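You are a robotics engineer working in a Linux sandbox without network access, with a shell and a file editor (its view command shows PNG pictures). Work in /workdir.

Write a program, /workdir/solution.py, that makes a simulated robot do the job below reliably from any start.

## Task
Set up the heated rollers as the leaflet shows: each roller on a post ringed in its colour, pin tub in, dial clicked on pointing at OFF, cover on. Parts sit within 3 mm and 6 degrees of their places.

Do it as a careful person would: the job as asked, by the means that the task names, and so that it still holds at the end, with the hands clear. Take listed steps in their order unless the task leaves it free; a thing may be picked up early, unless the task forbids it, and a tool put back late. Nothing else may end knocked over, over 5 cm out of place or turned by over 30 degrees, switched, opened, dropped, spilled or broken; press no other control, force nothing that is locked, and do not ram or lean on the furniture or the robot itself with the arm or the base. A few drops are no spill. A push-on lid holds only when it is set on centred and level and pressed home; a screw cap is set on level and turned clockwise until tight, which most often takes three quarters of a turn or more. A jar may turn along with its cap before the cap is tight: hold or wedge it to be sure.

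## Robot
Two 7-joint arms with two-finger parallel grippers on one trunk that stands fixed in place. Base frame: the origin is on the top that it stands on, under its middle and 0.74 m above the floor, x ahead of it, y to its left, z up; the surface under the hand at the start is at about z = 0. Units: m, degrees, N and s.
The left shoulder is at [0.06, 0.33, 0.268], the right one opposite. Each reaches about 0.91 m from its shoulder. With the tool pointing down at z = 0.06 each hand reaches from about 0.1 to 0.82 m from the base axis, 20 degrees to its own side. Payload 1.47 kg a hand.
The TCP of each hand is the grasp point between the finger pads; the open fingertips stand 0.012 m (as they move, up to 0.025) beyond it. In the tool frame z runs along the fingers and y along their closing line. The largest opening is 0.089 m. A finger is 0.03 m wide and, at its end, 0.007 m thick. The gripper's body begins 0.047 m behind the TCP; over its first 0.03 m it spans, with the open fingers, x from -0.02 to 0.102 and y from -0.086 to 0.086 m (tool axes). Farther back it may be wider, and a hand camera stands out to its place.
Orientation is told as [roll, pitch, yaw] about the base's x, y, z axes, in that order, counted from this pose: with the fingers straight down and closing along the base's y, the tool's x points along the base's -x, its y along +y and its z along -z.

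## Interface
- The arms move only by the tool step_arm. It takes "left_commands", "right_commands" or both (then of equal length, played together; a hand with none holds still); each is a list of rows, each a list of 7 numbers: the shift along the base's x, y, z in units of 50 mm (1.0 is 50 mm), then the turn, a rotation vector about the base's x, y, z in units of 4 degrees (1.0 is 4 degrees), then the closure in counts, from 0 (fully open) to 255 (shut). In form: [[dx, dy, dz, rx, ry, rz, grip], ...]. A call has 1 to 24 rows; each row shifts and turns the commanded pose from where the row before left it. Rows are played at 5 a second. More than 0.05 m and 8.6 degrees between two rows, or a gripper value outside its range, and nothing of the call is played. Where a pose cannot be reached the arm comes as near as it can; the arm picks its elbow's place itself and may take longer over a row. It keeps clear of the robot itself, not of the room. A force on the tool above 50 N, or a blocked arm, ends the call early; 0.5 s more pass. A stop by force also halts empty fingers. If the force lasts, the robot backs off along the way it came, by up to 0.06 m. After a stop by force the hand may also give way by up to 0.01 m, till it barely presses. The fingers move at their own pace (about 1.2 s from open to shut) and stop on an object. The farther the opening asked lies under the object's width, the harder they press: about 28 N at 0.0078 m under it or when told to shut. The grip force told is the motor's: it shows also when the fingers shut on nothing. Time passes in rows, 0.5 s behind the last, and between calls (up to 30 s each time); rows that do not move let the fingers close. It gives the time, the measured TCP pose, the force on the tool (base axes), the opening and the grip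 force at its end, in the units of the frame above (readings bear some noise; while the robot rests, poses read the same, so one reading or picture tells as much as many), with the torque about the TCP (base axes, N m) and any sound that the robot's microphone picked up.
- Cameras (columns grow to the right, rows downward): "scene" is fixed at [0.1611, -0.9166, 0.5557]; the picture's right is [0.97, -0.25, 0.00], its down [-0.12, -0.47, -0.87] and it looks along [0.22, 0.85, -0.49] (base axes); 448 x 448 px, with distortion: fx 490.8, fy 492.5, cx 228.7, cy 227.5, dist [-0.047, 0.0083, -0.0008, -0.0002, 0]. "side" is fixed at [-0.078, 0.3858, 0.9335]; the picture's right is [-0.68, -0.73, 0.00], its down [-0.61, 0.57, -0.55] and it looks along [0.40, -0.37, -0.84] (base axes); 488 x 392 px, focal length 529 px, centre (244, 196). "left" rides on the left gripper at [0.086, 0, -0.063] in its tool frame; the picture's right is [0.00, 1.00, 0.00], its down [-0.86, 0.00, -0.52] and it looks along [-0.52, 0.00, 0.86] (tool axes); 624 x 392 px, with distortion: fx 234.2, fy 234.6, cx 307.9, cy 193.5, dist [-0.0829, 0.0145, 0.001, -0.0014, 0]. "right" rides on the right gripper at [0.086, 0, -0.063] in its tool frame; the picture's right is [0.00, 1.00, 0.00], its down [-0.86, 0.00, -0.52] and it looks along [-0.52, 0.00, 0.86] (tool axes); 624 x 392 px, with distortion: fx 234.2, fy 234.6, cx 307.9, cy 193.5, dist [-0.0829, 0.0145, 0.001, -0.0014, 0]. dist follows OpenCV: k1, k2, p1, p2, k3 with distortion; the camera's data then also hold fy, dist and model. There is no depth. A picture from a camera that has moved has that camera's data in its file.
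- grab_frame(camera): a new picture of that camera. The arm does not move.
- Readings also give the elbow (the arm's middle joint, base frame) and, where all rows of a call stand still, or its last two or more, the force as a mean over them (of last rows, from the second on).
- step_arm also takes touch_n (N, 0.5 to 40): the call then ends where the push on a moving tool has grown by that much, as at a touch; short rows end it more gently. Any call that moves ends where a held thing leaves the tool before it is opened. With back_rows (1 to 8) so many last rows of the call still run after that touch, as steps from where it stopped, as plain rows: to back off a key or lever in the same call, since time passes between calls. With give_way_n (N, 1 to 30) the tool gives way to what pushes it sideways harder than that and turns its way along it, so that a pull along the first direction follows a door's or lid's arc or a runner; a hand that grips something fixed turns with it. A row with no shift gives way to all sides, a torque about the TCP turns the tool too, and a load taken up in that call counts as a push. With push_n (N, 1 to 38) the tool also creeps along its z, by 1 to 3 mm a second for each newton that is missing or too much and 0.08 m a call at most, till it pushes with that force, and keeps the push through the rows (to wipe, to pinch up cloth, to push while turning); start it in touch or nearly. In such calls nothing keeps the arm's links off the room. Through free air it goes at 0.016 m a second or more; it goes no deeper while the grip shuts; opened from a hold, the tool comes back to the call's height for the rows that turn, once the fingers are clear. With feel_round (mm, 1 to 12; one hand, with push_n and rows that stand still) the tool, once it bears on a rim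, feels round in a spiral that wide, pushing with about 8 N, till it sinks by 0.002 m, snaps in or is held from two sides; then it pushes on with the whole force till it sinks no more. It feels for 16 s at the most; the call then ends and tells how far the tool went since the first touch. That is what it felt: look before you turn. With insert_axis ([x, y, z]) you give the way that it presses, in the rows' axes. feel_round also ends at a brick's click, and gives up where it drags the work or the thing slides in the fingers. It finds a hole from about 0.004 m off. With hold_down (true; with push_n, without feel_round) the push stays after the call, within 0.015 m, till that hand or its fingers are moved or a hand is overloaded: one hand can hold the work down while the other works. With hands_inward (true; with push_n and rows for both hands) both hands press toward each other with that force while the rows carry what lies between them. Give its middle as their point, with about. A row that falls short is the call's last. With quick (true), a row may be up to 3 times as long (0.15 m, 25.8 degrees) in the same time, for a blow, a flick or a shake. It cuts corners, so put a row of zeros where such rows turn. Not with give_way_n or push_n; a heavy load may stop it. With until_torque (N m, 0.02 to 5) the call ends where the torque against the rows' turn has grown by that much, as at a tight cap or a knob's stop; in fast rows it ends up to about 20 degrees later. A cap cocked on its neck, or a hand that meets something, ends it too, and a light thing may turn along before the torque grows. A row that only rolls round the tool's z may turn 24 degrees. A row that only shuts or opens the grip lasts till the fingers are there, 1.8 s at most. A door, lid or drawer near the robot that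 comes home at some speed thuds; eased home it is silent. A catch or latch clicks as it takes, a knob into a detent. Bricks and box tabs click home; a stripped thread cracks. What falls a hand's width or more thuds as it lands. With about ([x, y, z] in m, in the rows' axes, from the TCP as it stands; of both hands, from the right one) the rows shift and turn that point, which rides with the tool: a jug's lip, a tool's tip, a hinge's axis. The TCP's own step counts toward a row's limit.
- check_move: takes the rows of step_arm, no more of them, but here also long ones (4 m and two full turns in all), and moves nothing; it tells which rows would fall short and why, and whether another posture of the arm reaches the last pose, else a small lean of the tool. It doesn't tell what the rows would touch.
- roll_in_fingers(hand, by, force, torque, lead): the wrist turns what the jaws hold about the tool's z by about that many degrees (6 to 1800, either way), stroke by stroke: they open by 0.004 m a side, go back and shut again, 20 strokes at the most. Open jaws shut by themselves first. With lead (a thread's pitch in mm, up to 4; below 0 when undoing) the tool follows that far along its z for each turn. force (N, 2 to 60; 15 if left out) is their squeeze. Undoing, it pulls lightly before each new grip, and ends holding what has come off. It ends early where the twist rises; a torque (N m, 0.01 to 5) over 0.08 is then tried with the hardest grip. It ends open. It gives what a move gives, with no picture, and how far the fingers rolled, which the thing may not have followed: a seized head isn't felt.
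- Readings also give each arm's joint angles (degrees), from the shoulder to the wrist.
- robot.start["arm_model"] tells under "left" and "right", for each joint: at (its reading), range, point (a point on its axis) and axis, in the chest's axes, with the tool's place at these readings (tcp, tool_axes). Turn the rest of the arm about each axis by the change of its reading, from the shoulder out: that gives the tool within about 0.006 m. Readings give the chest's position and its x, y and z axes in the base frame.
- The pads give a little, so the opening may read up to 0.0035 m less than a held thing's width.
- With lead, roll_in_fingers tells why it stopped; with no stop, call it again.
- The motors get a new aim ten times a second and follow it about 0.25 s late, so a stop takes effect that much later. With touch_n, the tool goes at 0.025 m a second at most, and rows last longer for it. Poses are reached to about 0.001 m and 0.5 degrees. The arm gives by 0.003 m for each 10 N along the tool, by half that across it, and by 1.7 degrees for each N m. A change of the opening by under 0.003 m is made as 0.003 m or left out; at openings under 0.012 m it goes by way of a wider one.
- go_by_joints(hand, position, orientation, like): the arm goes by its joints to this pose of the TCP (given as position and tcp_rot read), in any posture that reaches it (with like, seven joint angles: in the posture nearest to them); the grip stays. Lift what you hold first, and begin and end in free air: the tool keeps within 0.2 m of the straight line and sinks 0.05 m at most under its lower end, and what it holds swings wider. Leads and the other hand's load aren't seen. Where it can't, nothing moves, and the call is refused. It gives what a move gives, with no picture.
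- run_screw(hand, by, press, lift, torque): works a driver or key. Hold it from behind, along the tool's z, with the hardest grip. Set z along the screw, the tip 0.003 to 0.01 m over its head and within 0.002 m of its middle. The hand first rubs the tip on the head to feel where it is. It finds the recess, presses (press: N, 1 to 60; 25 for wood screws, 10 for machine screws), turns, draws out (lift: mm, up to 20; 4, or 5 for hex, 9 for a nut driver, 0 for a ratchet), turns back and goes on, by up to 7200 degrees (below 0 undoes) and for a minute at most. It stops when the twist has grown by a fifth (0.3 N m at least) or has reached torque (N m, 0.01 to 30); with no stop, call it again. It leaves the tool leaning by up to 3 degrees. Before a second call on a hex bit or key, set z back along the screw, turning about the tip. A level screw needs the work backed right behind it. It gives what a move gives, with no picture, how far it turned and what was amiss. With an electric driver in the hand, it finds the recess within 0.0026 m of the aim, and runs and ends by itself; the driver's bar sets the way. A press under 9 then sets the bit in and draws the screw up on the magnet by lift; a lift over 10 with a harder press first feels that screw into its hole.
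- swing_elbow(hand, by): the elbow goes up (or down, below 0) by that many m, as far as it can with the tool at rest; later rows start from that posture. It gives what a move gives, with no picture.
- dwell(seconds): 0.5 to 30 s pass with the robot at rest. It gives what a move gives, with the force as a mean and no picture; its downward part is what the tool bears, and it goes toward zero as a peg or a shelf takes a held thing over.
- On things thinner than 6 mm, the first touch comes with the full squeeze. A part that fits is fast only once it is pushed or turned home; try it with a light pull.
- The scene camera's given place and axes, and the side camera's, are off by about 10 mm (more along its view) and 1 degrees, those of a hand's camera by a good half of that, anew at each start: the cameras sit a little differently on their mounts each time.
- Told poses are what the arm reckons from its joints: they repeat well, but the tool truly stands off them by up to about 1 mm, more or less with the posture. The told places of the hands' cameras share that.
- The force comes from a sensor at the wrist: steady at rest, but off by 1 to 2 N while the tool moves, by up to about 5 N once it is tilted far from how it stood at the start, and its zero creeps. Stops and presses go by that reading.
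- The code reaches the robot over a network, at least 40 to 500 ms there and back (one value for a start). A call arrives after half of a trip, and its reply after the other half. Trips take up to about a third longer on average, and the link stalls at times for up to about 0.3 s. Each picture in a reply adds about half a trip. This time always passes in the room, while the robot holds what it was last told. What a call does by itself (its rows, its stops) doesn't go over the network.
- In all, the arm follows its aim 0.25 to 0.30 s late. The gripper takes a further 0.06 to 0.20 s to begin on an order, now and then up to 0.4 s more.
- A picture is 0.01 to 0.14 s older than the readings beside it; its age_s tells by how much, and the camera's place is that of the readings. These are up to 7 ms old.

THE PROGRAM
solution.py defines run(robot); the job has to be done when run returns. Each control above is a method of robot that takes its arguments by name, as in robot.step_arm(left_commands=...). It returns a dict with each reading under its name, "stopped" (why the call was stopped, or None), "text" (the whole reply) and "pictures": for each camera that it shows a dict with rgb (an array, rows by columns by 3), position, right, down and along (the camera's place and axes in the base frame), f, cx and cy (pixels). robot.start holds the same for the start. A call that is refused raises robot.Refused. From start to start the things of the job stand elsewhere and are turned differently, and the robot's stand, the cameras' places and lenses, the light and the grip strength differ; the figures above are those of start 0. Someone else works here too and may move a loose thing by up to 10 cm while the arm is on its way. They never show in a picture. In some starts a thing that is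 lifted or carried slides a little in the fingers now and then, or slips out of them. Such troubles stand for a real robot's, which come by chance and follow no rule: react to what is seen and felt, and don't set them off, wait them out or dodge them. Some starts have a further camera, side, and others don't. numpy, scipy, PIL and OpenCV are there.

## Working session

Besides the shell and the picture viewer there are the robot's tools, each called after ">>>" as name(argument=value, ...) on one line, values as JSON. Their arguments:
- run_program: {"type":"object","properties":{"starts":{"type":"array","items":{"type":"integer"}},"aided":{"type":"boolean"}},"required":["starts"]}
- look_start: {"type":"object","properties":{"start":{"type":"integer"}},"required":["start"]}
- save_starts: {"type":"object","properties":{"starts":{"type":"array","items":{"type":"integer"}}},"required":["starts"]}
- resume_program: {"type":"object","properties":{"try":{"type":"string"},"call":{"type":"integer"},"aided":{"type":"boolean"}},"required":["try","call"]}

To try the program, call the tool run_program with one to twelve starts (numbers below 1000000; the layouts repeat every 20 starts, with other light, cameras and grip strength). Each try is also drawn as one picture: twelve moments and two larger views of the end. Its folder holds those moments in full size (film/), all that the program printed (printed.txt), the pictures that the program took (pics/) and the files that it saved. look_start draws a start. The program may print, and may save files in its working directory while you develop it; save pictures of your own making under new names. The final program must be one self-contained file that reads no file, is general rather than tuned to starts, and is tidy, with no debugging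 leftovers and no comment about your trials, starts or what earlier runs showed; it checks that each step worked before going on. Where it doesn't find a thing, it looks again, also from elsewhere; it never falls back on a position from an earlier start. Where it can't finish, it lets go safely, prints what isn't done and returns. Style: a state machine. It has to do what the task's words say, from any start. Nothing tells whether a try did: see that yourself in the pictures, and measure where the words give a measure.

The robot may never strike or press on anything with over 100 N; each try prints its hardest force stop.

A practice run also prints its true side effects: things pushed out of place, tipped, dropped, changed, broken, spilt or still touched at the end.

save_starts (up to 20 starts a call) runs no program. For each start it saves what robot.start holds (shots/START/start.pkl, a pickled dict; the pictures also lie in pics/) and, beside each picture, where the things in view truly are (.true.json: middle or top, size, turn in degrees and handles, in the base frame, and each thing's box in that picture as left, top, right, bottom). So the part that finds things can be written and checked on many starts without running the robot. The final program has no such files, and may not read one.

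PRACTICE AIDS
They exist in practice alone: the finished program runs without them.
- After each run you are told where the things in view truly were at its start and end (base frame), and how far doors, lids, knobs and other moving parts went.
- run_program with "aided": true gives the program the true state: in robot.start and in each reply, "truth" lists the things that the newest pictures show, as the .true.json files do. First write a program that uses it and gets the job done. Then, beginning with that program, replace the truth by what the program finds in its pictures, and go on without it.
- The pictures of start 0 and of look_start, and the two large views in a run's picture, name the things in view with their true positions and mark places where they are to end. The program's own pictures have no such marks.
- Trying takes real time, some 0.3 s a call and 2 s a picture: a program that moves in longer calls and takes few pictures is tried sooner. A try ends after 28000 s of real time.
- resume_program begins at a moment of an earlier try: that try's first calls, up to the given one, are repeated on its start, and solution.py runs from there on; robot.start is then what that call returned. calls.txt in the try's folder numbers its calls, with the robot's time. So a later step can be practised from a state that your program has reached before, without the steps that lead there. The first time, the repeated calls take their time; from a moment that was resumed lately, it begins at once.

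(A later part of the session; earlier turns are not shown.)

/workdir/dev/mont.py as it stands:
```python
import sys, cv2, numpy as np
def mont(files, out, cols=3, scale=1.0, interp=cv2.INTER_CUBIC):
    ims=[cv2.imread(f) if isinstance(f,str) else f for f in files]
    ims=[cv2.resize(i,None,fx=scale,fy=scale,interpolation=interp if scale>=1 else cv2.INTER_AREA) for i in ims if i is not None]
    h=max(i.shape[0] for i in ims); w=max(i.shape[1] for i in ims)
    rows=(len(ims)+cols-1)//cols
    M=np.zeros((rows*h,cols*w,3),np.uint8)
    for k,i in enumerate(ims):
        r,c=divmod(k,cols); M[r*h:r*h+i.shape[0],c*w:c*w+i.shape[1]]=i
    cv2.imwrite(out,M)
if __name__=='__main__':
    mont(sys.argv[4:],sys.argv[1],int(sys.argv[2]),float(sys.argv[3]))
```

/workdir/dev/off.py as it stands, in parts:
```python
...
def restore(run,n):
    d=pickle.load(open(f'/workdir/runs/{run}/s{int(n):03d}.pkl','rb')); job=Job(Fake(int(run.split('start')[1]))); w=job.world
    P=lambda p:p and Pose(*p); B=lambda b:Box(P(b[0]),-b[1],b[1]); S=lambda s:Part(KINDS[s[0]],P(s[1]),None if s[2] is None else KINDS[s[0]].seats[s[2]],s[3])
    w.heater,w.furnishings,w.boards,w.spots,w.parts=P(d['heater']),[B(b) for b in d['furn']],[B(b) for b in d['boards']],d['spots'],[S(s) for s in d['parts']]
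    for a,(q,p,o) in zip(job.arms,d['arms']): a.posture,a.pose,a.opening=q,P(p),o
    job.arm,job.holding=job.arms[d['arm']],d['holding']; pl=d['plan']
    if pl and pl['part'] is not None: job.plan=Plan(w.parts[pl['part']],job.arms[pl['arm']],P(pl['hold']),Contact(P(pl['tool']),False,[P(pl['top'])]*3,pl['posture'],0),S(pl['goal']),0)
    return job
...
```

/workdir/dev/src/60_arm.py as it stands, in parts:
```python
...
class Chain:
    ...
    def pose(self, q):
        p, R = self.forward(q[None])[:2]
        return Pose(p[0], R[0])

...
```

```bash
cd /workdir/dev; grep -n 'STATE survey\|LOOK' ../runs/027_start503/log.txt | awk '/STATE/{printf "\n%s %s:",$1,$4} /LOOK/{printf " %s%s",$3,substr($4,1,1)}' | cut -c1-110 | tail -11; echo; cat t57.py; cat > t63.py <<'E'
from off import *
run='027_start503'
for n in (102,103,106,107,110,111,128,129):
    j=restore(run,n); print(n,[ (b.pose.p.round(3).tolist(),b.half.round(3).tolist()) for b in j.world.furnishings+j.world.boards])
E
OMP_NUM_THREADS=1 python t63.py
```

```text
449:[564] s078: 59l 60l 61l 62l 63l 64l 65l 66l 67l 68r 69r 70r 71r 72l 73l 74l 75l 76l 77r 78r 79r 80r 81r 82
622:[831] s102: 87r 88r 89r 90r 91r 92r 93r 94r 95r 96l 97l 98l 99l
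670:[912] s106: 100l 101l 102l 103l 104l 105l 106l 107l 108l 109r 110r 111r 112r
717:[1002] s110: 113r 114r 115r 116r 117r 118r 119r 120r 121r 122l 123l 124l 125l
764:[1084] s114: 126l 127l 128l 129l 130l 131l 132l 133l 134l 135r 136r 137r 138r
811:[1163] s118: 139r 140r 141r 142r 143r 144r 145r 146r 147r 148l 149l 150l 151l
854:[1226] s120: 152l 153l 154l 155l 156l 157l 158l 159l 160l 161r 162r 163r 164r
901:[1299] s124: 165r 166r 167r 168r 169r 170r 171r 172r 173r 174l 175l 176l 177l
948:[1376] s128: 178l 179l 180l 181l 182l 183l 184l 185l 186l 187r 188r 189r 190r 191r 192r 193r 194r 195r 196
1047:[1512] s141: 198r 199r 200r 201r 202r 203r 204r 205r 206r 207l 208l 209l 210l 211r 212r 213r 214r 215r 21
1186:[1685] s158: 222r 223r 224r 225r 226r 227r 228r 229r 230r 231l 232l 233l 234l 235r 236r 237r 238r 239r 24

from off import *
import off,re
off.log=lambda *a:None
NAMES={'pink roller':'pink hair','purple roller':'purple hair','teal roller':'teal hair','pin tub':'pin tub','dial':'heat dial','cover':'roller cover'}
for d in sorted(glob.glob('/workdir/runs/'+sys.argv[2]))[int(sys.argv[1])::2]:
    run=os.path.basename(d); st=int(run.split('start')[1])
    if st==319: continue
    V=survey_views(run); T=truth(st); t0=time.time()
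    for f in sorted(glob.glob(d+'/t0*.pkl'))[:18]:
        for t in pickle.load(open(f,'rb')):
            if not any(u['name']==t['name'] and np.linalg.norm(np.subtract(u['centre'],t['centre']))<0.01 for u in T): T.append(t)
    for side in('right','left'):
        W=[v for v in V if v.side==side]; fit=calibrate(W[0].camera,W,spot_heater(W[:5]))
    w=World(); w.place_heater(fit.pose); w.check_seats(V); w.find_loose(V); out=[]
    for k in KINDS:
        P=[p for p in w.parts if p.kind is k]
        if len(P)!=len(k.seats): out.append('MISSING %s'%k.name)
        for p in P:
            c=p.pose.at(UP*k.height/2); t=min((t for t in T if NAMES[k.name] in t['name']),key=lambda t:np.linalg.norm(t['centre']-c)); e=np.linalg.norm(t['centre']-c)*1000
            if p.seat or e>2.8 or abs(t['tilt']-p.pose.tilt)>4 or (not p.sure and t['tilt']<70): out.append('%s %s e%.1f tilt %d/%d %s'%(k.name[:4],c.round(2),e,p.pose.tilt,t['tilt'],'' if p.sure else 'unsure'))
    print(st,'%.0fs'%(time.time()-t0),'sup %.2f'%fit.support,len(w.furnishings),len(w.boards),len(w.spots),out,flush=True)
102 [([0.593, -0.176, 0.127], [0.148, 0.21, 0.01]), ([0.652, -0.176, 0.06], [0.065, 0.21, 0.06]), ([0.365, 0.423, 0.045], [0.147, 0.117, 0.045]), ([0.365, 0.423, 0.08], [0.117, 0.087, 0.08]), ([0.363, -0.73, 0.025], [0.152, 0.082, 0.025]), ([0.363, -0.73, 0.045], [0.122, 0.052, 0.045]), ([0.36, -0.504, 0.004], [0.14, 0.125, 0.004]), ([0.34, 0.152, 0.004], [0.115, 0.125, 0.004])]
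103 [([0.594, -0.175, 0.127], [0.148, 0.21, 0.01]), ([0.652, -0.176, 0.06], [0.065, 0.21, 0.06]), ([0.365, 0.423, 0.045], [0.147, 0.117, 0.045]), ([0.365, 0.423, 0.08], [0.117, 0.087, 0.08]), ([0.363, -0.734, 0.025], [0.152, 0.082, 0.025]), ([0.363, -0.734, 0.045], [0.122, 0.052, 0.045]), ([0.356, -0.508, 0.004], [0.14, 0.125, 0.004]), ([0.34, 0.152, 0.004], [0.115, 0.125, 0.004])]
106 [([0.594, -0.175, 0.127], [0.148, 0.21, 0.01]), ([0.652, -0.176, 0.06], [0.065, 0.21, 0.06]), ([0.365, 0.423, 0.045], [0.147, 0.117, 0.045]), ([0.365, 0.423, 0.08], [0.117, 0.087, 0.08]), ([0.363, -0.734, 0.025], [0.152, 0.082, 0.025]), ([0.363, -0.734, 0.045], [0.122, 0.052, 0.045]), ([0.356, -0.508, 0.004], [0.14, 0.125, 0.004]), ([0.34, 0.152, 0.004], [0.115, 0.125, 0.004])]
107 [([0.593, -0.175, 0.127], [0.148, 0.21, 0.01]), ([0.652, -0.175, 0.06], [0.065, 0.21, 0.06]), ([0.365, 0.423, 0.045], [0.147, 0.117, 0.045]), ([0.365, 0.423, 0.08], [0.117, 0.087, 0.08]), ([0.364, -0.73, 0.025], [0.152, 0.082, 0.025]), ([0.364, -0.73, 0.045], [0.122, 0.052, 0.045]), ([0.36, -0.508, 0.004], [0.14, 0.125, 0.004]), ([0.34, 0.156, 0.004], [0.115, 0.125, 0.004])]
110 [([0.593, -0.175, 0.127], [0.148, 0.21, 0.01]), ([0.652, -0.175, 0.06], [0.065, 0.21, 0.06]), ([0.365, 0.423, 0.045], [0.147, 0.117, 0.045]), ([0.365, 0.423, 0.08], [0.117, 0.087, 0.08]), ([0.364, -0.73, 0.025], [0.152, 0.082, 0.025]), ([0.364, -0.73, 0.045], [0.122, 0.052, 0.045]), ([0.36, -0.508, 0.004], [0.14, 0.125, 0.004]), ([0.34, 0.156, 0.004], [0.115, 0.125, 0.004])]
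111 [([0.593, -0.176, 0.127], [0.148, 0.21, 0.01]), ([0.652, -0.176, 0.06], [0.065, 0.21, 0.06]), ([0.365, 0.423, 0.045], [0.147, 0.117, 0.045]), ([0.365, 0.423, 0.08], [0.117, 0.087, 0.08]), ([0.364, -0.73, 0.025], [0.152, 0.082, 0.025]), ([0.364, -0.73, 0.045], [0.122, 0.052, 0.045]), ([0.356, -0.504, 0.004], [0.14, 0.125, 0.004]), ([0.34, 0.152, 0.004], [0.115, 0.125, 0.004])]
128 [([0.594, -0.175, 0.127], [0.148, 0.21, 0.01]), ([0.652, -0.176, 0.06], [0.065, 0.21, 0.06]), ([0.365, 0.422, 0.045], [0.147, 0.117, 0.045]), ([0.365, 0.422, 0.08], [0.117, 0.087, 0.08]), ([0.364, -0.732, 0.025], [0.152, 0.082, 0.025]), ([0.364, -0.732, 0.045], [0.122, 0.052, 0.045]), ([0.356, -0.508, 0.004], [0.14, 0.125, 0.004]), ([0.34, 0.152, 0.004], [0.115, 0.125, 0.004])]
129 [([0.593, -0.175, 0.127], [0.148, 0.21, 0.01]), ([0.652, -0.175, 0.06], [0.065, 0.21, 0.06]), ([0.365, 0.423, 0.045], [0.147, 0.117, 0.045]), ([0.365, 0.423, 0.08], [0.117, 0.087, 0.08]), ([0.364, -0.73, 0.025], [0.152, 0.082, 0.025]), ([0.364, -0.73, 0.045], [0.122, 0.052, 0.045]), ([0.356, -0.508, 0.004], [0.14, 0.125, 0.004]), ([0.34, 0.156, 0.004], [0.115, 0.125, 0.004])]
```

```bash
cd /workdir/dev; ls; wc -l src/*; cat off.py | head -150
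```

```text
base.py
build.py
cal2_004_start0.pkl
cal2_004_start14.pkl
cal2_004_start2.pkl
cal2_004_start5.pkl
cal2_005_start1.pkl
cal2_005_start3.pkl
cal2_005_start4.pkl
cal3_004_start0.pkl
cal3_004_start14.pkl
cal3_004_start2.pkl
cal3_004_start5.pkl
cal3_005_start1.pkl
cal3_005_start3.pkl
cal3_005_start4.pkl
cal3_010_start13.pkl
cal3_010_start16.pkl
cal3_010_start17.pkl
cal3_012_start0.pkl
cal3_015_start1.pkl
cal3_015_start2.pkl
cal3_015_start3.pkl
cal3_015_start4.pkl
cal3_015_start5.pkl
cal3_015_start7.pkl
cal3_018_start10.pkl
cal3_018_start14.pkl
cal3_018_start15.pkl
cal_0.pkl
cal_14.pkl
cal_2.pkl
cal_5.pkl
debug.py
dims.py
e1.py
e2.py
e3.py
e4.py
e5.py
e70.py
ed.py
final_candidate.py
go.py
h.pkl
holdset.pkl
holdset.py
holdstat.py
kin.py
lg
mont.py
o1.txt
o2.txt
off.py
order.py
probe_dial.py
probe_or.py
probe_ref.py
probe_survey.py
sh.py
sim.py
src
src_bak1
src_bak2
src_bak3
src_bak4
src_bak5
src_bak6
src_bak7
t1.py
t10.py
t11.py
t12.py
t13.py
t14.py
t15.py
t16.py
t17.py
t18.py
t19.py
t2.py
t20.py
t21.py
t22.py
t23.py
t24.py
t25.py
t26.py
t27.py
t28.py
t29.py
t3.py
t30.py
t31.py
t32.py
t33.py
t34.py
t35.py
t36.py
t37.py
t38.py
t39.py
t4.py
t40.py
t41.py
t42.py
t43.py
t44.py
t45.py
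t46.py
t5.py
t50.py
t51.py
t52.py
t53.py
t54.py
t55.py
t56.py
t57.py
t58.py
t59.py
t6.py
t60.py
t61.py
t62.py
t63.py
t7.py
t8.py
t9.py
vis0.py
w16.pkl
why.py
world_004_start0.pkl
world_004_start14.pkl
world_004_start2.pkl
world_004_start5.pkl
world_005_start1.pkl
world_005_start3.pkl
world_005_start4.pkl
    22 src/00_head.py
   167 src/10_geometry.py
    59 src/20_gripper.py
   341 src/30_view.py
   133 src/40_heater.py
    74 src/45_room.py
   395 src/50_parts.py
   330 src/60_arm.py
   117 src/70_world.py
   213 src/75_plan.py
   465 src/80_job.py
  2316 total
import glob,pickle,sys,os,json,time
_d=os.path.dirname(os.path.abspath(__file__))
for _f in sorted(glob.glob(_d+'/src/*.py')): exec(compile(open(_f).read(),_f,'exec'),globals())
sys.path.insert(0,_d)
from mont import mont
def robot_solids(A): return MAST+[x for a in A for x in a.column()]
Arm.solids=Arm.links
np.set_printoptions(precision=4,suppress=True,linewidth=170)
def load(run,pat='v*.pkl'):
    D=[pickle.load(open(f,'rb')) for f in sorted(glob.glob(run+'/'+pat))]
    cams={}
    for c in('left','right'):
        p=[d['pic'] for d in D if d.get('cam','right')==c]
        if p: cams[c]=Camera(neutral_gain(p[:1]))
    V=[]
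    for d in D:
        c=d.get('cam','right'); r=d['read']
        tool=Pose(r[c+'_position'],Rotation.from_euler('xyz',r[c+'_tcp_rot'],degrees=True).as_matrix()@TOOL_DOWN)
        v=View(d['pic'],cams[c],tool,r[c+'_gripper_width']); v.side=c; v.d=d; V.append(v)
    return V
def truth(start):
    T=[]
    for c in('scene','left','right','side'):
        for t in json.load(open(f'/workdir/shots/{start%20}/pics/000_{c}.true.json'))['things']:
            if not any(u['name']==t['name'] and u['centre']==t['centre'] for u in T): T.append(t)
    return T
def draw(v,pts,k=2,im=None,col=(0,255,0)):
    if im is None: im=cv2.resize(v.rgb[...,::-1],None,fx=k,fy=k,interpolation=cv2.INTER_CUBIC)
    for u in v.project(np.reshape(pts,(-1,3))):
        if np.abs(u).max()<2000: cv2.circle(im,tuple(np.round(((u+0.5)*k-0.5)*16).astype(int).tolist()),14,col,-1,cv2.LINE_AA,4)
    return im
def calibrated(run,start):
    """survey run -> views with calibrated cameras, heater pose"""
    V=load('/workdir/runs/'+run); f=f'/workdir/dev/cal2_{run}.pkl'
    if os.path.exists(f): c=pickle.load(open(f,'rb'))
    else:
        c={}
        for W in (V[:5],V[10:15]):
            fit=calibrate(W[0].camera,W,spot_heater(W[:1]))
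            c[W[0].side]=(W[0].camera.correction,fit.pose.p,fit.pose.R)
        pickle.dump(c,open(f,'wb'))
    for v in V: v.camera.correction=c[v.side][0]; v.camera.calibrated=True
    return V,{k:Pose(*x[1:]) for k,x in c.items()},c
def rect(v,frame,lo,hi,z,px=0.0002):
    xs=np.arange(lo[0],hi[0],px); ys=np.arange(hi[1],lo[1],-px)
    X,Y=np.meshgrid(xs,ys); P=frame.at(np.stack([X,Y,np.full_like(X,z)],-1))
    u=v.project(P).astype(np.float32)
    return cv2.remap(v.rgb[...,::-1].copy(),u,None,cv2.INTER_CUBIC)
def crop(v,pts,k=4,pad=15,gain=1.0):
    pts=np.reshape(pts,(-1,3)); u=v.project(pts)
    im=cv2.resize(np.clip(v.rgb[...,::-1]*gain,0,255).astype(np.uint8),None,fx=k,fy=k,interpolation=cv2.INTER_CUBIC)
    im=draw(v,pts,k,im); lo=np.maximum(0,(u.min(0)-pad)*k).astype(int); hi=np.maximum(lo+4,((u.max(0)+pad)*k)).astype(int)
    im=im[lo[1]:hi[1],lo[0]:hi[0]]
    return im if im.size else np.zeros((4,4,3),np.uint8)
def wire(b,step=0.005):
    P=[]
    for i in range(3):
        for s in grid((-1,1),(-1,1)):
            t=np.linspace(-1,1,int(2*b.half[i]/step)+2); q=np.zeros((len(t),3)); q[:,i]=t; q[:,[(i+1)%3,(i+2)%3]]=s; P.append(q*b.half)
    return b.pose.at(np.concatenate(P))
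class Fake:
    class Refused(Exception): pass
    def __init__(s,n): s.start=pickle.load(open(f'/workdir/shots/{n%20}/start.pkl','rb'))
def loadw(run,first=1,last=999,cams=None):
    V=[]; cams={} if cams is None else cams; st=int(run.split('start')[1])%20; r=Fake(st); A={s:Arm(r,s) for s in('left','right')}
    for f in sorted(glob.glob(f'/workdir/runs/{run}/w*.pkl'))[first-1:last]:
        d=pickle.load(open(f,'rb')); c=d['side']
        if c not in cams: cams[c]=Camera(neutral_gain([d['pic']]))
        A[c].posture=d['posture']
        v=View(d['pic'],cams[c],Pose(*d['tool']),d['opening'],robot_solids(A.values())+A[c].solids()[:6]); v.side=c; v.d=d; V.append(v)
    return V
def surveyed(run):
    """-> views (calibrated), heater pose"""
    if run.startswith('004'):
        V,H,c=calibrated(run,0); st=int(run.split('start')[1]); r=Fake(st); A={s:Arm(r,s) for s in('left','right')}
        for v in V:
            A[v.side].posture=np.radians(v.d['read'][v.side+'_joint angles']); v.links=robot_solids(A.values())+A[v.side].solids()[:6]; v.cache={}
        return V,H['left']
    V=loadw(run,1,18); f=f'/workdir/dev/cal2_{run}.pkl'
    if os.path.exists(f): c=pickle.load(open(f,'rb'))
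    else:
        c={}
        for side in('right','left'):
            W=[v for v in V if v.side==side][:5]
            fit=calibrate(W[0].camera,W,spot_heater(W[:1]))
            c[side]=(W[0].camera.correction,fit.pose.p,fit.pose.R); print(run,side,'support',fit.support)
        pickle.dump(c,open(f,'wb'))
    for v in V: v.camera.correction=c[v.side][0]; v.camera.calibrated=True
    return V,Pose(*c['left'][1:])
RUNS=['004_start0','005_start1','004_start2','005_start3','005_start4','004_start5','004_start14']
def log(*a): print(*a)
def loadn(run,n):
    d=pickle.load(open(f'/workdir/runs/{run}/w{int(n):03d}.pkl','rb')); first=[pickle.load(open(f,'rb')) for f in sorted(glob.glob(f'/workdir/runs/{run}/w*.pkl'))[:14]]
    cam=Camera(neutral_gain([[x for x in first if x['side']==d['side']][0]['pic']])); cam.correction=d['correction']; cam.calibrated=True
    v=View(d['pic'],cam,Pose(*d['tool']),d['opening']); v.side=d['side']; v.d=d; return v
def show_edges(v,pose,outlines,solids=(),reach=3,k=4,pad=15,gain=1.0):
    O=outlines(pose.local(v.eye().p)); pts=pose.at(np.concatenate([o.points for o in O])); e=Edges(v,pose,O,reach,solids)
    im=cv2.resize(np.clip(v.rgb[...,::-1]*gain,0,255).astype(np.uint8),None,fx=k,fy=k,interpolation=cv2.INTER_CUBIC)
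    seen=v.sees(pts,solids); draw(v,pts[~seen],k,im,(255,0,0)); draw(v,pts[seen],k,im,(0,255,255))
    m=e.misfit(pose); u=v.project(pose.at(e.points))
    for a,b in zip(u,u-m[:,None]*e.normals): cv2.circle(im,tuple(np.round(((b+0.5)*k-0.5)*16).astype(int).tolist()),28,(0,255,0),-1,cv2.LINE_AA,4)
    u=v.project(pts); lo=np.maximum(0,(u.min(0)-pad)*k).astype(int); hi=((u.max(0)+pad)*k).astype(int)
    return im[lo[1]:hi[1],lo[0]:hi[0]]
def restore(run,n):
    d=pickle.load(open(f'/workdir/runs/{run}/s{int(n):03d}.pkl','rb')); job=Job(Fake(int(run.split('start')[1]))); w=job.world
    P=lambda p:p and Pose(*p); B=lambda b:Box(P(b[0]),-b[1],b[1]); S=lambda s:Part(KINDS[s[0]],P(s[1]),None if s[2] is None else KINDS[s[0]].seats[s[2]],s[3])
    w.heater,w.furnishings,w.boards,w.spots,w.parts=P(d['heater']),[B(b) for b in d['furn']],[B(b) for b in d['boards']],d['spots'],[S(s) for s in d['parts']]
    for a,(q,p,o) in zip(job.arms,d['arms']): a.posture,a.pose,a.opening=q,P(p),o
    job.arm,job.holding=job.arms[d['arm']],d['holding']; pl=d['plan']
    if pl and pl['part'] is not None: job.plan=Plan(w.parts[pl['part']],job.arms[pl['arm']],P(pl['hold']),Contact(P(pl['tool']),False,[P(pl['top'])]*3,pl['posture'],0),S(pl['goal']),0)
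    return job
phi=lambda h:np.sign(h.R[2,0]+1e-6)*degrees_between(-h.axis,UP)
def survey_views(run,last=18):
    V=loadw(run,1,last)
    for v in V: v.camera.correction=[x for x in V if x.side==v.side][-1].d['correction']; v.camera.calibrated=True
    return V
```

```bash
cd /workdir/dev; cat src/50_parts.py
```

```text
# ---------------------------------------------------------------- the parts

# A part's frame lies in the middle of its underside, with z toward its top and x toward its mark, if it has one.
RING = circle(8)
NEARBY = grid(span(0.012, 0.0015), span(0.012, 0.0015), *[[0]] * 4)
PADS, FAR_SLIDES = Pose(UP * 0.012), (0.018, 0.021, 6.8)
WORK_LOW, WORK_HIGH = np.array([0.03, -0.68]), np.array([0.68, 0.68])


class Kind:
    """A round part: its size, the colour channel that shows it, and where it belongs on the heater."""

    # In steps of 15 degrees about its axis: where it can be gripped, and which turns leave it looking the same.
    grips, alike = range(24), range(24)
    yaws, grip_low = [0], 0

    # How far a slide between the pads is searched for: across the fingers, along them, and in degrees.
    # If the part is not found so, a far search is made round each of the swivels.
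    slides, swivels = (0.009, 0.009, 18), np.radians(span(90, 15))
    least_support = 0.35

    def __init__(self, name, radius, height, channel, seats):
        self.name, self.radius, self.height, self.channel, self.seats = name, radius, height, channel, seats
        self.width = 2 * radius
        levels = np.linspace(0.004, height - 0.004, 5)
        self.core = np.concatenate([RING[k % 2::2] * radius * 0.6 + UP * z for k, z in enumerate(levels)])

    def solids(self, pose):
        return [Cylinder(pose, self.radius, 0, self.height)]

    def outlines(self, eye):
        return cylinder_outlines(eye, self.radius, 0, self.height, self.channel)

    def seat_outlines(self, eye):
        """The outlines that still stand out once the part is on the heater."""
        return self.outlines(eye)

    def held_outlines(self, eye):
        """The outlines as they show from close by, between the fingers."""
        return self.outlines(eye)

    def doubt(self, view, points):
        """How far what the view shows at these points is neither for nor against this part being there."""
        return np.maximum(0, view.read("roller", points) - view.read(self.channel, points)) * 0.85

    def ways_up(self, pose):
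        """The poses in which the part fills about the same space."""
        return [pose, pose @ Pose(UP * self.height, turn(X_AXIS * np.pi))]

    def end_patches(self, view, pose, solids, inner, outer):
        """For each end that the view shows well: 1 for the top or -1 for the underside, a weight, and
        the points of two circles on it."""
        eye = view.eye().p
        for sign, z in ((1, self.height), (-1, 0)):
            middle = pose.at(UP * z)
            facing = sign * pose.axis @ unit(eye - middle)
            pixels_per_mm = facing * view.focal[0] * 0.001 / np.linalg.norm(eye - middle)
            circles = pose.at([circle(24) * inner + UP * z, circle(24) * outer + UP * z])
            if pixels_per_mm > 0.25 and view.sees(circles.reshape(-1, 3), solids).mean() > 0.9:
                yield sign, pixels_per_mm, circles

    def top_pattern(self, chart, views, level):
        """The chart terms that show such a part standing on this level, if its colour alone won't do."""
        return []

    def confirm(self, pose, views, solids):
        return presence(self, pose.at(self.core), views, solids)[0].mean() > 0.7

    def find_mark(self, pose, views, solids):
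        """The pose turned about its axis so that x points at the part's mark; None if no mark is seen.
        A part without a mark gets its y level."""
        return pose @ Pose(R=turn(UP * np.arctan2(pose.R[2, 1], pose.R[2, 0])))


class Roller(Kind):
    DOT_RADIUS = 0.004

    def __init__(self, colour, radius):
        seats = [Pose(place + UP * PLATE_TOP) for other, place in POSTS if other == colour]
        super().__init__(colour + " roller", radius, 0.068, colour, seats)
        self.mouth = POST_TOP - PLATE_TOP

    def outlines(self, eye, low=0):
        dot = [disc_outline(UP * self.height, self.DOT_RADIUS, "white", 8)] if eye[2] > self.height + 0.04 else []
        return cylinder_outlines(eye, self.radius, low, self.height, self.channel, (low == 0, True)) + dot

    def seat_outlines(self, eye):
        return self.outlines(eye, 0.035)

    def held_outlines(self, eye):
        dot = [disc_outline(UP * self.height, self.DOT_RADIUS, "colour", 16)] if eye[2] > self.height + 0.02 else []
        return (cylinder_outlines(eye, self.radius, 0, self.height, "colour", bevel=0.0005)[:2] + dot
                + cylinder_outlines(eye, self.radius - 0.0003, 0.004, self.height - 0.004, self.channel, (False, False))
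                + end_outlines(eye, self.radius - 0.0007, self.height, 1)
                + end_outlines(eye, self.radius - 0.0003, 0, -1))

    def top_evidence(self, pose, views, solids):
        """Above 0 if the closed end, with its white dot, is where the pose has the top."""
        evidence = 0
        for view in views:
            for sign, weight, circles in self.end_patches(view, pose, solids, 0.0015, 0.008):
                dot, rest = np.median(view.read("white", circles), axis=1)
                evidence += sign * weight * np.clip((dot - min(rest, 0.72) - 0.08) / 0.08, -1, 1)
        return evidence


class Tub(Kind):
    least_support = 0.2
    BODY_RADIUS, LID_LOW = 0.023, 0.042

    def __init__(self):
        super().__init__("pin tub", 0.024, 0.050, "yellow", [Pose(WELL + UP * BODY_TOP, turn(-UP * np.pi / 2))])
        self.mouth = WELL_TOP - BODY_TOP

    def outlines(self, eye):
        return (cylinder_outlines(eye, self.BODY_RADIUS, 0, self.LID_LOW, "yellow", (True, False))
                + cylinder_outlines(eye, self.radius, self.LID_LOW, self.height, "white"))

    def seat_outlines(self, eye):
        return cylinder_outlines(eye, self.radius, self.LID_LOW, self.height, "white", (True, False))[:1]

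    def held_outlines(self, eye):
        return (cylinder_outlines(eye, self.BODY_RADIUS, 0, self.LID_LOW, "colour", (True, False))
                + cylinder_outlines(eye, self.radius, self.LID_LOW, self.height, "colour")[:2]
                + end_outlines(eye, self.radius - 0.001, self.height, 1))

    def doubt(self, view, points):
        return view.read("pale", points) * 0.95

    def top_pattern(self, chart, views, level):
        white = chart.lay(views, level + self.height, "white")
        yellow = chart.lay(views, level + 0.01, "yellow", best=True)
        return [(white, np.r_[RING * 0.008, circle(16) * 0.019], 1), (white, circle(24) * 0.036, -1),
                (yellow, circle(16) * 0.018, 0.3)]

    def confirm(self, pose, views, solids):
        wall = np.concatenate([circle(24) * self.BODY_RADIUS + UP * z for z in (0.016, 0.026, 0.036)])
        for view in views:
            near = pose.at(wall[wall @ unit(pose.local(view.eye().p) * (1, 1, 0)) > 0.5 * self.BODY_RADIUS])
            if (view.read("yellow", near) * view.sees(near, solids)).sum() > 6:
                return True
        return False

    def top_evidence(self, pose, views, solids):
        """Above 0 if the white lid is where the pose has the top."""
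        evidence = 0
        for view in views:
            outward = unit(pose.local(view.eye().p) * (1, 1, 0)) * self.BODY_RADIUS
            bands = pose.at([outward + UP * 0.004, outward + UP * (self.height - 0.004)])
            if view.sees(bands, solids).all():
                evidence += 0.5 * (view.read("yellow", bands) @ (1, -1))
            for sign, weight, circles in self.end_patches(view, pose, solids, 0.005, 0.015):
                evidence += sign * weight * (1 - 2 * view.read("yellow", circles).mean())
        return evidence


class Dial(Kind):
    alike, yaws = [0], np.radians(np.arange(0, 360, 15))
    slides, swivels = (0.008, 0.005, 0), ()
    POINTER = np.outer(np.linspace(0.006, 0.014, 5), X_AXIS)

    def __init__(self):
        pointing = turn_between(X_AXIS, OFF_DIRECTION)
        super().__init__("dial", 0.017, 0.018, "black", [Pose(SPINDLE + UP * BODY_TOP, pointing)])
        self.mouth = SPINDLE_TOP - BODY_TOP

    def outlines(self, eye):
        return cylinder_outlines(eye, self.radius - 0.0003, 0, self.height, "dark")

    def top_pattern(self, chart, views, level):
        dark, spark = chart.lay(views, level + self.height / 2, "dark"), chart.lay(views, level + self.height, "spark")
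        face = np.r_[RING * 0.006, circle(16) * 0.012]
        blank = face[(face[:, 0] < 0.002) | (np.abs(face[:, 1]) > 0.006)]
        return [(dark, blank, 0.5), (dark, circle(24) * 0.028, -0.5), (spark, self.POINTER, 1), (spark, blank, -3),
                (spark, circle(24) * 0.022, -3)]

    def confirm(self, pose, views, solids):
        return (presence(self, pose.at(self.core), views, solids)[0].mean() > 0.55
                and self.top_evidence(pose, views, solids) > 0)

    def top_evidence(self, pose, views, solids):
        """Above 0 if the white pointer is on the end where the pose has the top."""
        evidence = 0
        for view in views:
            for sign, weight, circles in self.end_patches(view, pose, solids, 0.008, 0.012):
                white = view.read("white", circles).mean(0)
                evidence += sign * weight * np.clip((white.max() - np.median(white) - 0.08) / 0.08, -1, 1)
        return evidence

    def find_mark(self, pose, views, solids):
        face = grid(*[np.arange(-0.0156, 0.0157, 0.0004)] * 2, [self.height])
        face = face[np.hypot(face[:, 0], face[:, 1]) < 0.0145]
        lines = []
        for view in views:
            distance = np.linalg.norm(view.eye().p - pose.p)
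            if pose.axis @ (view.eye().p - pose.p) > 0.35 * distance and view.sees(pose.at(face), solids).mean() > 0.8:
                white = view.read("white", pose.at(face))
                white -= np.median(white)
                weights = ramp(white, 0.35 * white.max(), 0.7 * white.max())
                weights *= np.linalg.norm(face - face[white.argmax()], axis=1) < 0.013
                if white.max() > 0.12:
                    sizes, axes = np.linalg.eigh(np.cov(face[:, :2].T, aweights=weights))
                    line = axes[:, 1] * np.sign(axes[:, 1] @ (weights @ face[:, :2]))
                    lines += [line / distance ** 3] * int(sizes[1] > 3 * sizes[0])
        if not lines:
            return None
        x, y = np.sum(lines, 0)
        return pose @ Pose(R=turn(UP * np.arctan2(y, x)))


class Cover(Kind):
    grips, alike = [0, 12], [0, 12]
    yaws, grip_low = np.radians(np.arange(0, 180, 6)), 0.085
    slides, swivels = (0.006, 0.012, 0), ()
    HALF, ROOF = np.array([0.120, 0.095]), 0.085
    HANDLE_LOW, HANDLE_HIGH = np.array([-0.0345, -0.0087, 0.085]), np.array([0.0345, 0.0087, 0.1125])

    def __init__(self):
        super().__init__("cover", 0.0088, 0.113, "pale", [Pose(PLATE_MIDDLE + UP * BODY_TOP)])
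        self.mouth = PLATE_TOP - BODY_TOP
        self.core = grid(np.linspace(-0.028, 0.028, 7), (-0.003, 0.003), (0.093, 0.106))

    def solids(self, pose):
        return [Box(pose, np.r_[-self.HALF, 0], np.r_[self.HALF, self.ROOF]),
                Box(pose, self.HANDLE_LOW, self.HANDLE_HIGH)]

    def outlines(self, eye):
        return box_outlines(eye, self.HANDLE_LOW, self.HANDLE_HIGH, "white")

    def doubt(self, view, points):
        return np.zeros(points.shape[:-1])

    def top_pattern(self, chart, views, level):
        white = chart.lay(views, level + 0.104, "white")
        return [(white, self.core, 1), (white, border(self.HANDLE_HIGH[:2], 0.016), -1)]

    def ways_up(self, pose):
        return [pose]

    def top_evidence(self, pose, views, solids):
        return 9.0

    def find_mark(self, pose, views, solids):
        return pose


ROLLERS = [Roller("pink", 0.019), Roller("purple", 0.016), Roller("teal", 0.0125)]
TUB, DIAL, COVER = Tub(), Dial(), Cover()
STEPS = [ROLLERS, [TUB], [DIAL], [COVER]]
KINDS = list(chain(*STEPS))


def presence(kind, points, views, solids):
    """How far the views agree that the points lie within such a part, and how many views tell."""
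    votes, voices = np.zeros((2, len(points)))
    for view in views:
        seen = view.sees(points, solids)
        votes += seen * view.read(kind.channel, points)
        voices += seen * (1 - kind.doubt(view, points))
    return votes / np.maximum(voices, 0.5), voices


def fit_part(kind, pose, views, solids, shift=0.006, lean=0.2, reaches=(6, 4, 2.5, 2)):
    return Fit(pose, kind.outlines, views, [shift] * 3 + [lean] * 3, solids, reaches)


def rested(kind, pose, degrees=1, metres=0.001):
    """The pose made to stand or lie exactly on the table or a board, or None if it is too far from that."""
    tilt = 90 * round(pose.tilt / 90)
    middle = pose.at(UP * kind.height / 2)
    half = kind.radius if tilt == 90 else kind.height / 2
    height = half + BOARD_TOP * (middle[2] - half > BOARD_TOP / 2)
    if abs(tilt - pose.tilt) > degrees or abs(height - middle[2]) > metres:
        return None
    axis = unit(pose.axis * (1 - UP if tilt == 90 else UP))
    return Pose(np.r_[middle[:2], height], turn_between(pose.axis, axis) @ pose.R) @ Pose(-UP * kind.height / 2)


def refit_part(kind, pose, views, solids):
    """Fit a part whose height and tilt are known; one that rests flat is kept so."""
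    flat = rested(kind, pose)
    spread = [0.003, 0.003, 1e-4, 1e-3, 1e-3, 0.05] if flat else [0.001] * 3 + [0.03] * 3
    pose = search(flat or pose, kind.outlines, views, NEARBY, solids)
    return Fit(pose, kind.outlines, views, spread, solids, (5, 3, 2, 2))


def settle(kind, pose, views, solids):
    """The fit of a part near this rough pose; it rests flat unless the views speak against that."""
    free = fit_part(kind, pose, views, solids, reaches=(5, 4, 3, 3, 2, 2))
    flat = rested(kind, free.pose, 22, 0.007)
    if not flat:
        return free
    slight = np.linalg.norm(flat.axis - free.pose.axis) * (kind.height - kind.grip_low) < 0.0025
    flat = refit_part(kind, flat, views, solids)
    return flat if flat.support > free.support - (0.25 if slight else 0.05) else free


def fit_slid(kind, view, hold, slides, pitch):
    """The fit of a held part within these slides of the hold, which are searched at this pitch."""
    pads, (sideways, deeper, degrees) = hold @ PADS, slides
    steps = grid(span(sideways, pitch), [0], span(deeper, pitch), [0], span(np.radians(degrees), pitch / 0.038), [0])
    pose = search(view.tool @ hold.inverse(), kind.held_outlines, [view], steps, pivot=pads, gap=2000 * pitch)
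    spread = np.maximum(np.ptp(steps, axis=0) / 12, [0, 6e-4, 4e-4, 0.003, 0.003, 0.003])
    return Fit(pose, kind.held_outlines, [view], spread, (), (3, 2, 2), pads)


def fit_held(kind, view, hold, lead):
    """The fit of a part between the fingers. It is taken to have slid or swivelled away from the hold
    only if that leads in support by so much."""
    best = firm = Fit(view.tool @ hold.inverse(), kind.held_outlines, [view], [8e-4, 0.001, 4e-4, 0.003, 0.008, 0.003],
                      pivot=hold @ PADS)
    hold, needed = firm.pose.inverse() @ view.tool, firm.support + lead
    slid = fit_slid(kind, view, hold, kind.slides, 0.001)
    support = slid.hits[0] / max(slid.expected[0], firm.expected[0], 12)
    if support > needed:
        best, needed = slid, support
    for angle in kind.swivels if needed < 0.85 else ():
        slid = fit_slid(kind, view, hold @ PADS @ Pose(R=turn(Y_AXIS * angle)) @ PADS.inverse(), FAR_SLIDES, 0.0015)
        support = slid.hits[0] / max(slid.expected[0], firm.expected[0], 33) - 0.05
        if support > max(needed, 0.55) and kind.confirm(slid.pose, [view], ()):
            best, needed = slid, support
    return best


def propose_anyhow(kind, views, solids, heater, blocked):
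    """Yields likely poses of a round part, from the space that the views agree to be filled by its colour.
    The caller may add solids to blocked meanwhile."""
    cell, shape = 0.006, (108, 228, 24)
    points = grid(*[np.arange(n) for n in shape]) * cell + np.r_[WORK_LOW, cell / 2]
    coarse = points.reshape(shape + (3,))[1::3, 1::3, 1::3]
    share, voices = presence(kind, coarse.reshape(-1, 3), views, ())
    likely = binary_dilation(((share > 0.3) & (share * voices > 0.7)).reshape(coarse.shape[:3]), np.ones((3, 3, 3)))
    index = np.flatnonzero(np.kron(likely, np.ones((3, 3, 3), bool)))
    index = index[distances(solids, points[index]) > 0]
    share, voices = presence(kind, points[index], views, solids)
    filled = np.zeros(len(points))
    filled[index] = np.minimum(share, 1) * ramp(share * voices, 0.7, 1.5)
    over_heater = heater_solids(heater)[0].distance(points[index] * (1, 1, 0)) < 0.01
    index = index[(filled[index] > 0.6) & (over_heater | (points[index, 2] < 0.07))]

    tilts = [np.eye(3)] + [turn(axis * np.radians(tilt))
                           for tilt in (20, 40, 60, 75, 90) for axis in circle(tilt // 4 + 2)]
    middle = UP * kind.height / 2
    offsets = np.round((kind.core - middle) @ np.transpose(tilts, (0, 2, 1)) / cell).astype(int)
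    cells = np.stack(np.unravel_index(index, shape), 1)[:, None]
    scores = np.transpose([filled[np.ravel_multi_index((cells + core).T, shape, mode="clip")].mean(0)
                           for core in offsets])
    axis_z = np.array(tilts)[:, 2, 2]
    lowest = points[index, 2:] - axis_z * kind.height / 2 - np.sqrt(1 - axis_z ** 2) * kind.radius
    scores -= 2 * np.clip(lowest, 0, 0.06) + 0.03 * (axis_z < 1) + (lowest < -0.005)
    best = scores.max(1, initial=0)
    for _ in range(len(kind.seats) + 8):
        best[distances(blocked, points[index]) < 0.6 * min(kind.radius, kind.height / 2)] = 0
        if best.max(initial=0) < 0.55:
            return
        i = best.argmax()
        best[np.linalg.norm(points[index] - points[index[i]], axis=1) < 0.012] = 0
        yield Pose(points[index[i]], tilts[scores[i].argmax()]) @ Pose(-middle)


def propose_standing(kind, views, solids, heater):
    """Yields likely poses of a part that stands on the table, a board or the heater, from the look of its top."""
    chart = Chart(0.003, WORK_LOW - 0.05, WORK_HIGH + 0.05)
    off_wall = chart.outside([BACK_WALL], 0, kind.solids(Pose())[0].half.min())
    proposals = []
    for level, ground in ((BOARD_TOP * 0.7, off_wall), (BODY_TOP + 0.002, 1 - chart.outside(heater_solids(heater), 0))):
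        terms = kind.top_pattern(chart, views, level)
        if terms:
            allowed = ground * chart.outside(solids, level + 0.013) * chart.well_seen(views, level + kind.height)
            proposals += [(score, pose.shifted(UP * level))
                          for score, pose in islice(chart.matches(terms, kind.yaws, allowed), 6) if score > 0.12]
    yield from (pose for _, pose in sorted(proposals, key=lambda proposal: -proposal[0]))


def find_parts(kind, count, views, heater, solids, others):
    """Up to count poses of such parts. solids may hide them; others are the solids of the parts already known."""
    found, blocked = [], list(others)
    proposals = propose_standing(kind, views, solids, heater)
    if kind is not COVER:
        proposals = chain(proposals, propose_anyhow(kind, views, solids, heater, blocked))
    for pose in proposals:
        around = solids + blocked
        pose = search(pose, kind.outlines, views, NEARBY, around)
        pose = fit_part(kind, pose, views, around, 0.003, 0.05, (5, 4, 3)).pose
        fit = max((settle(kind, way, views, around) for way in kind.ways_up(pose)),
                  key=lambda fit: np.tanh(kind.top_evidence(fit.pose, views, around)) + 4 * fit.support)
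        if (fit.support > 0.45 and (fit.hits >= 8).sum() >= 2 and kind.confirm(fit.pose, views, solids)
                and distances(blocked + [TABLE], fit.pose.at(kind.core)).min() > 0):
            found.append((fit.support, kind.find_mark(fit.pose, views, around) or fit.pose))
            blocked += kind.solids(fit.pose)
            if sum(support > 0.6 for support, _ in found) == count:
                break
    return [pose for _, pose in sorted(found, key=lambda find: -find[0])[:count]]
```

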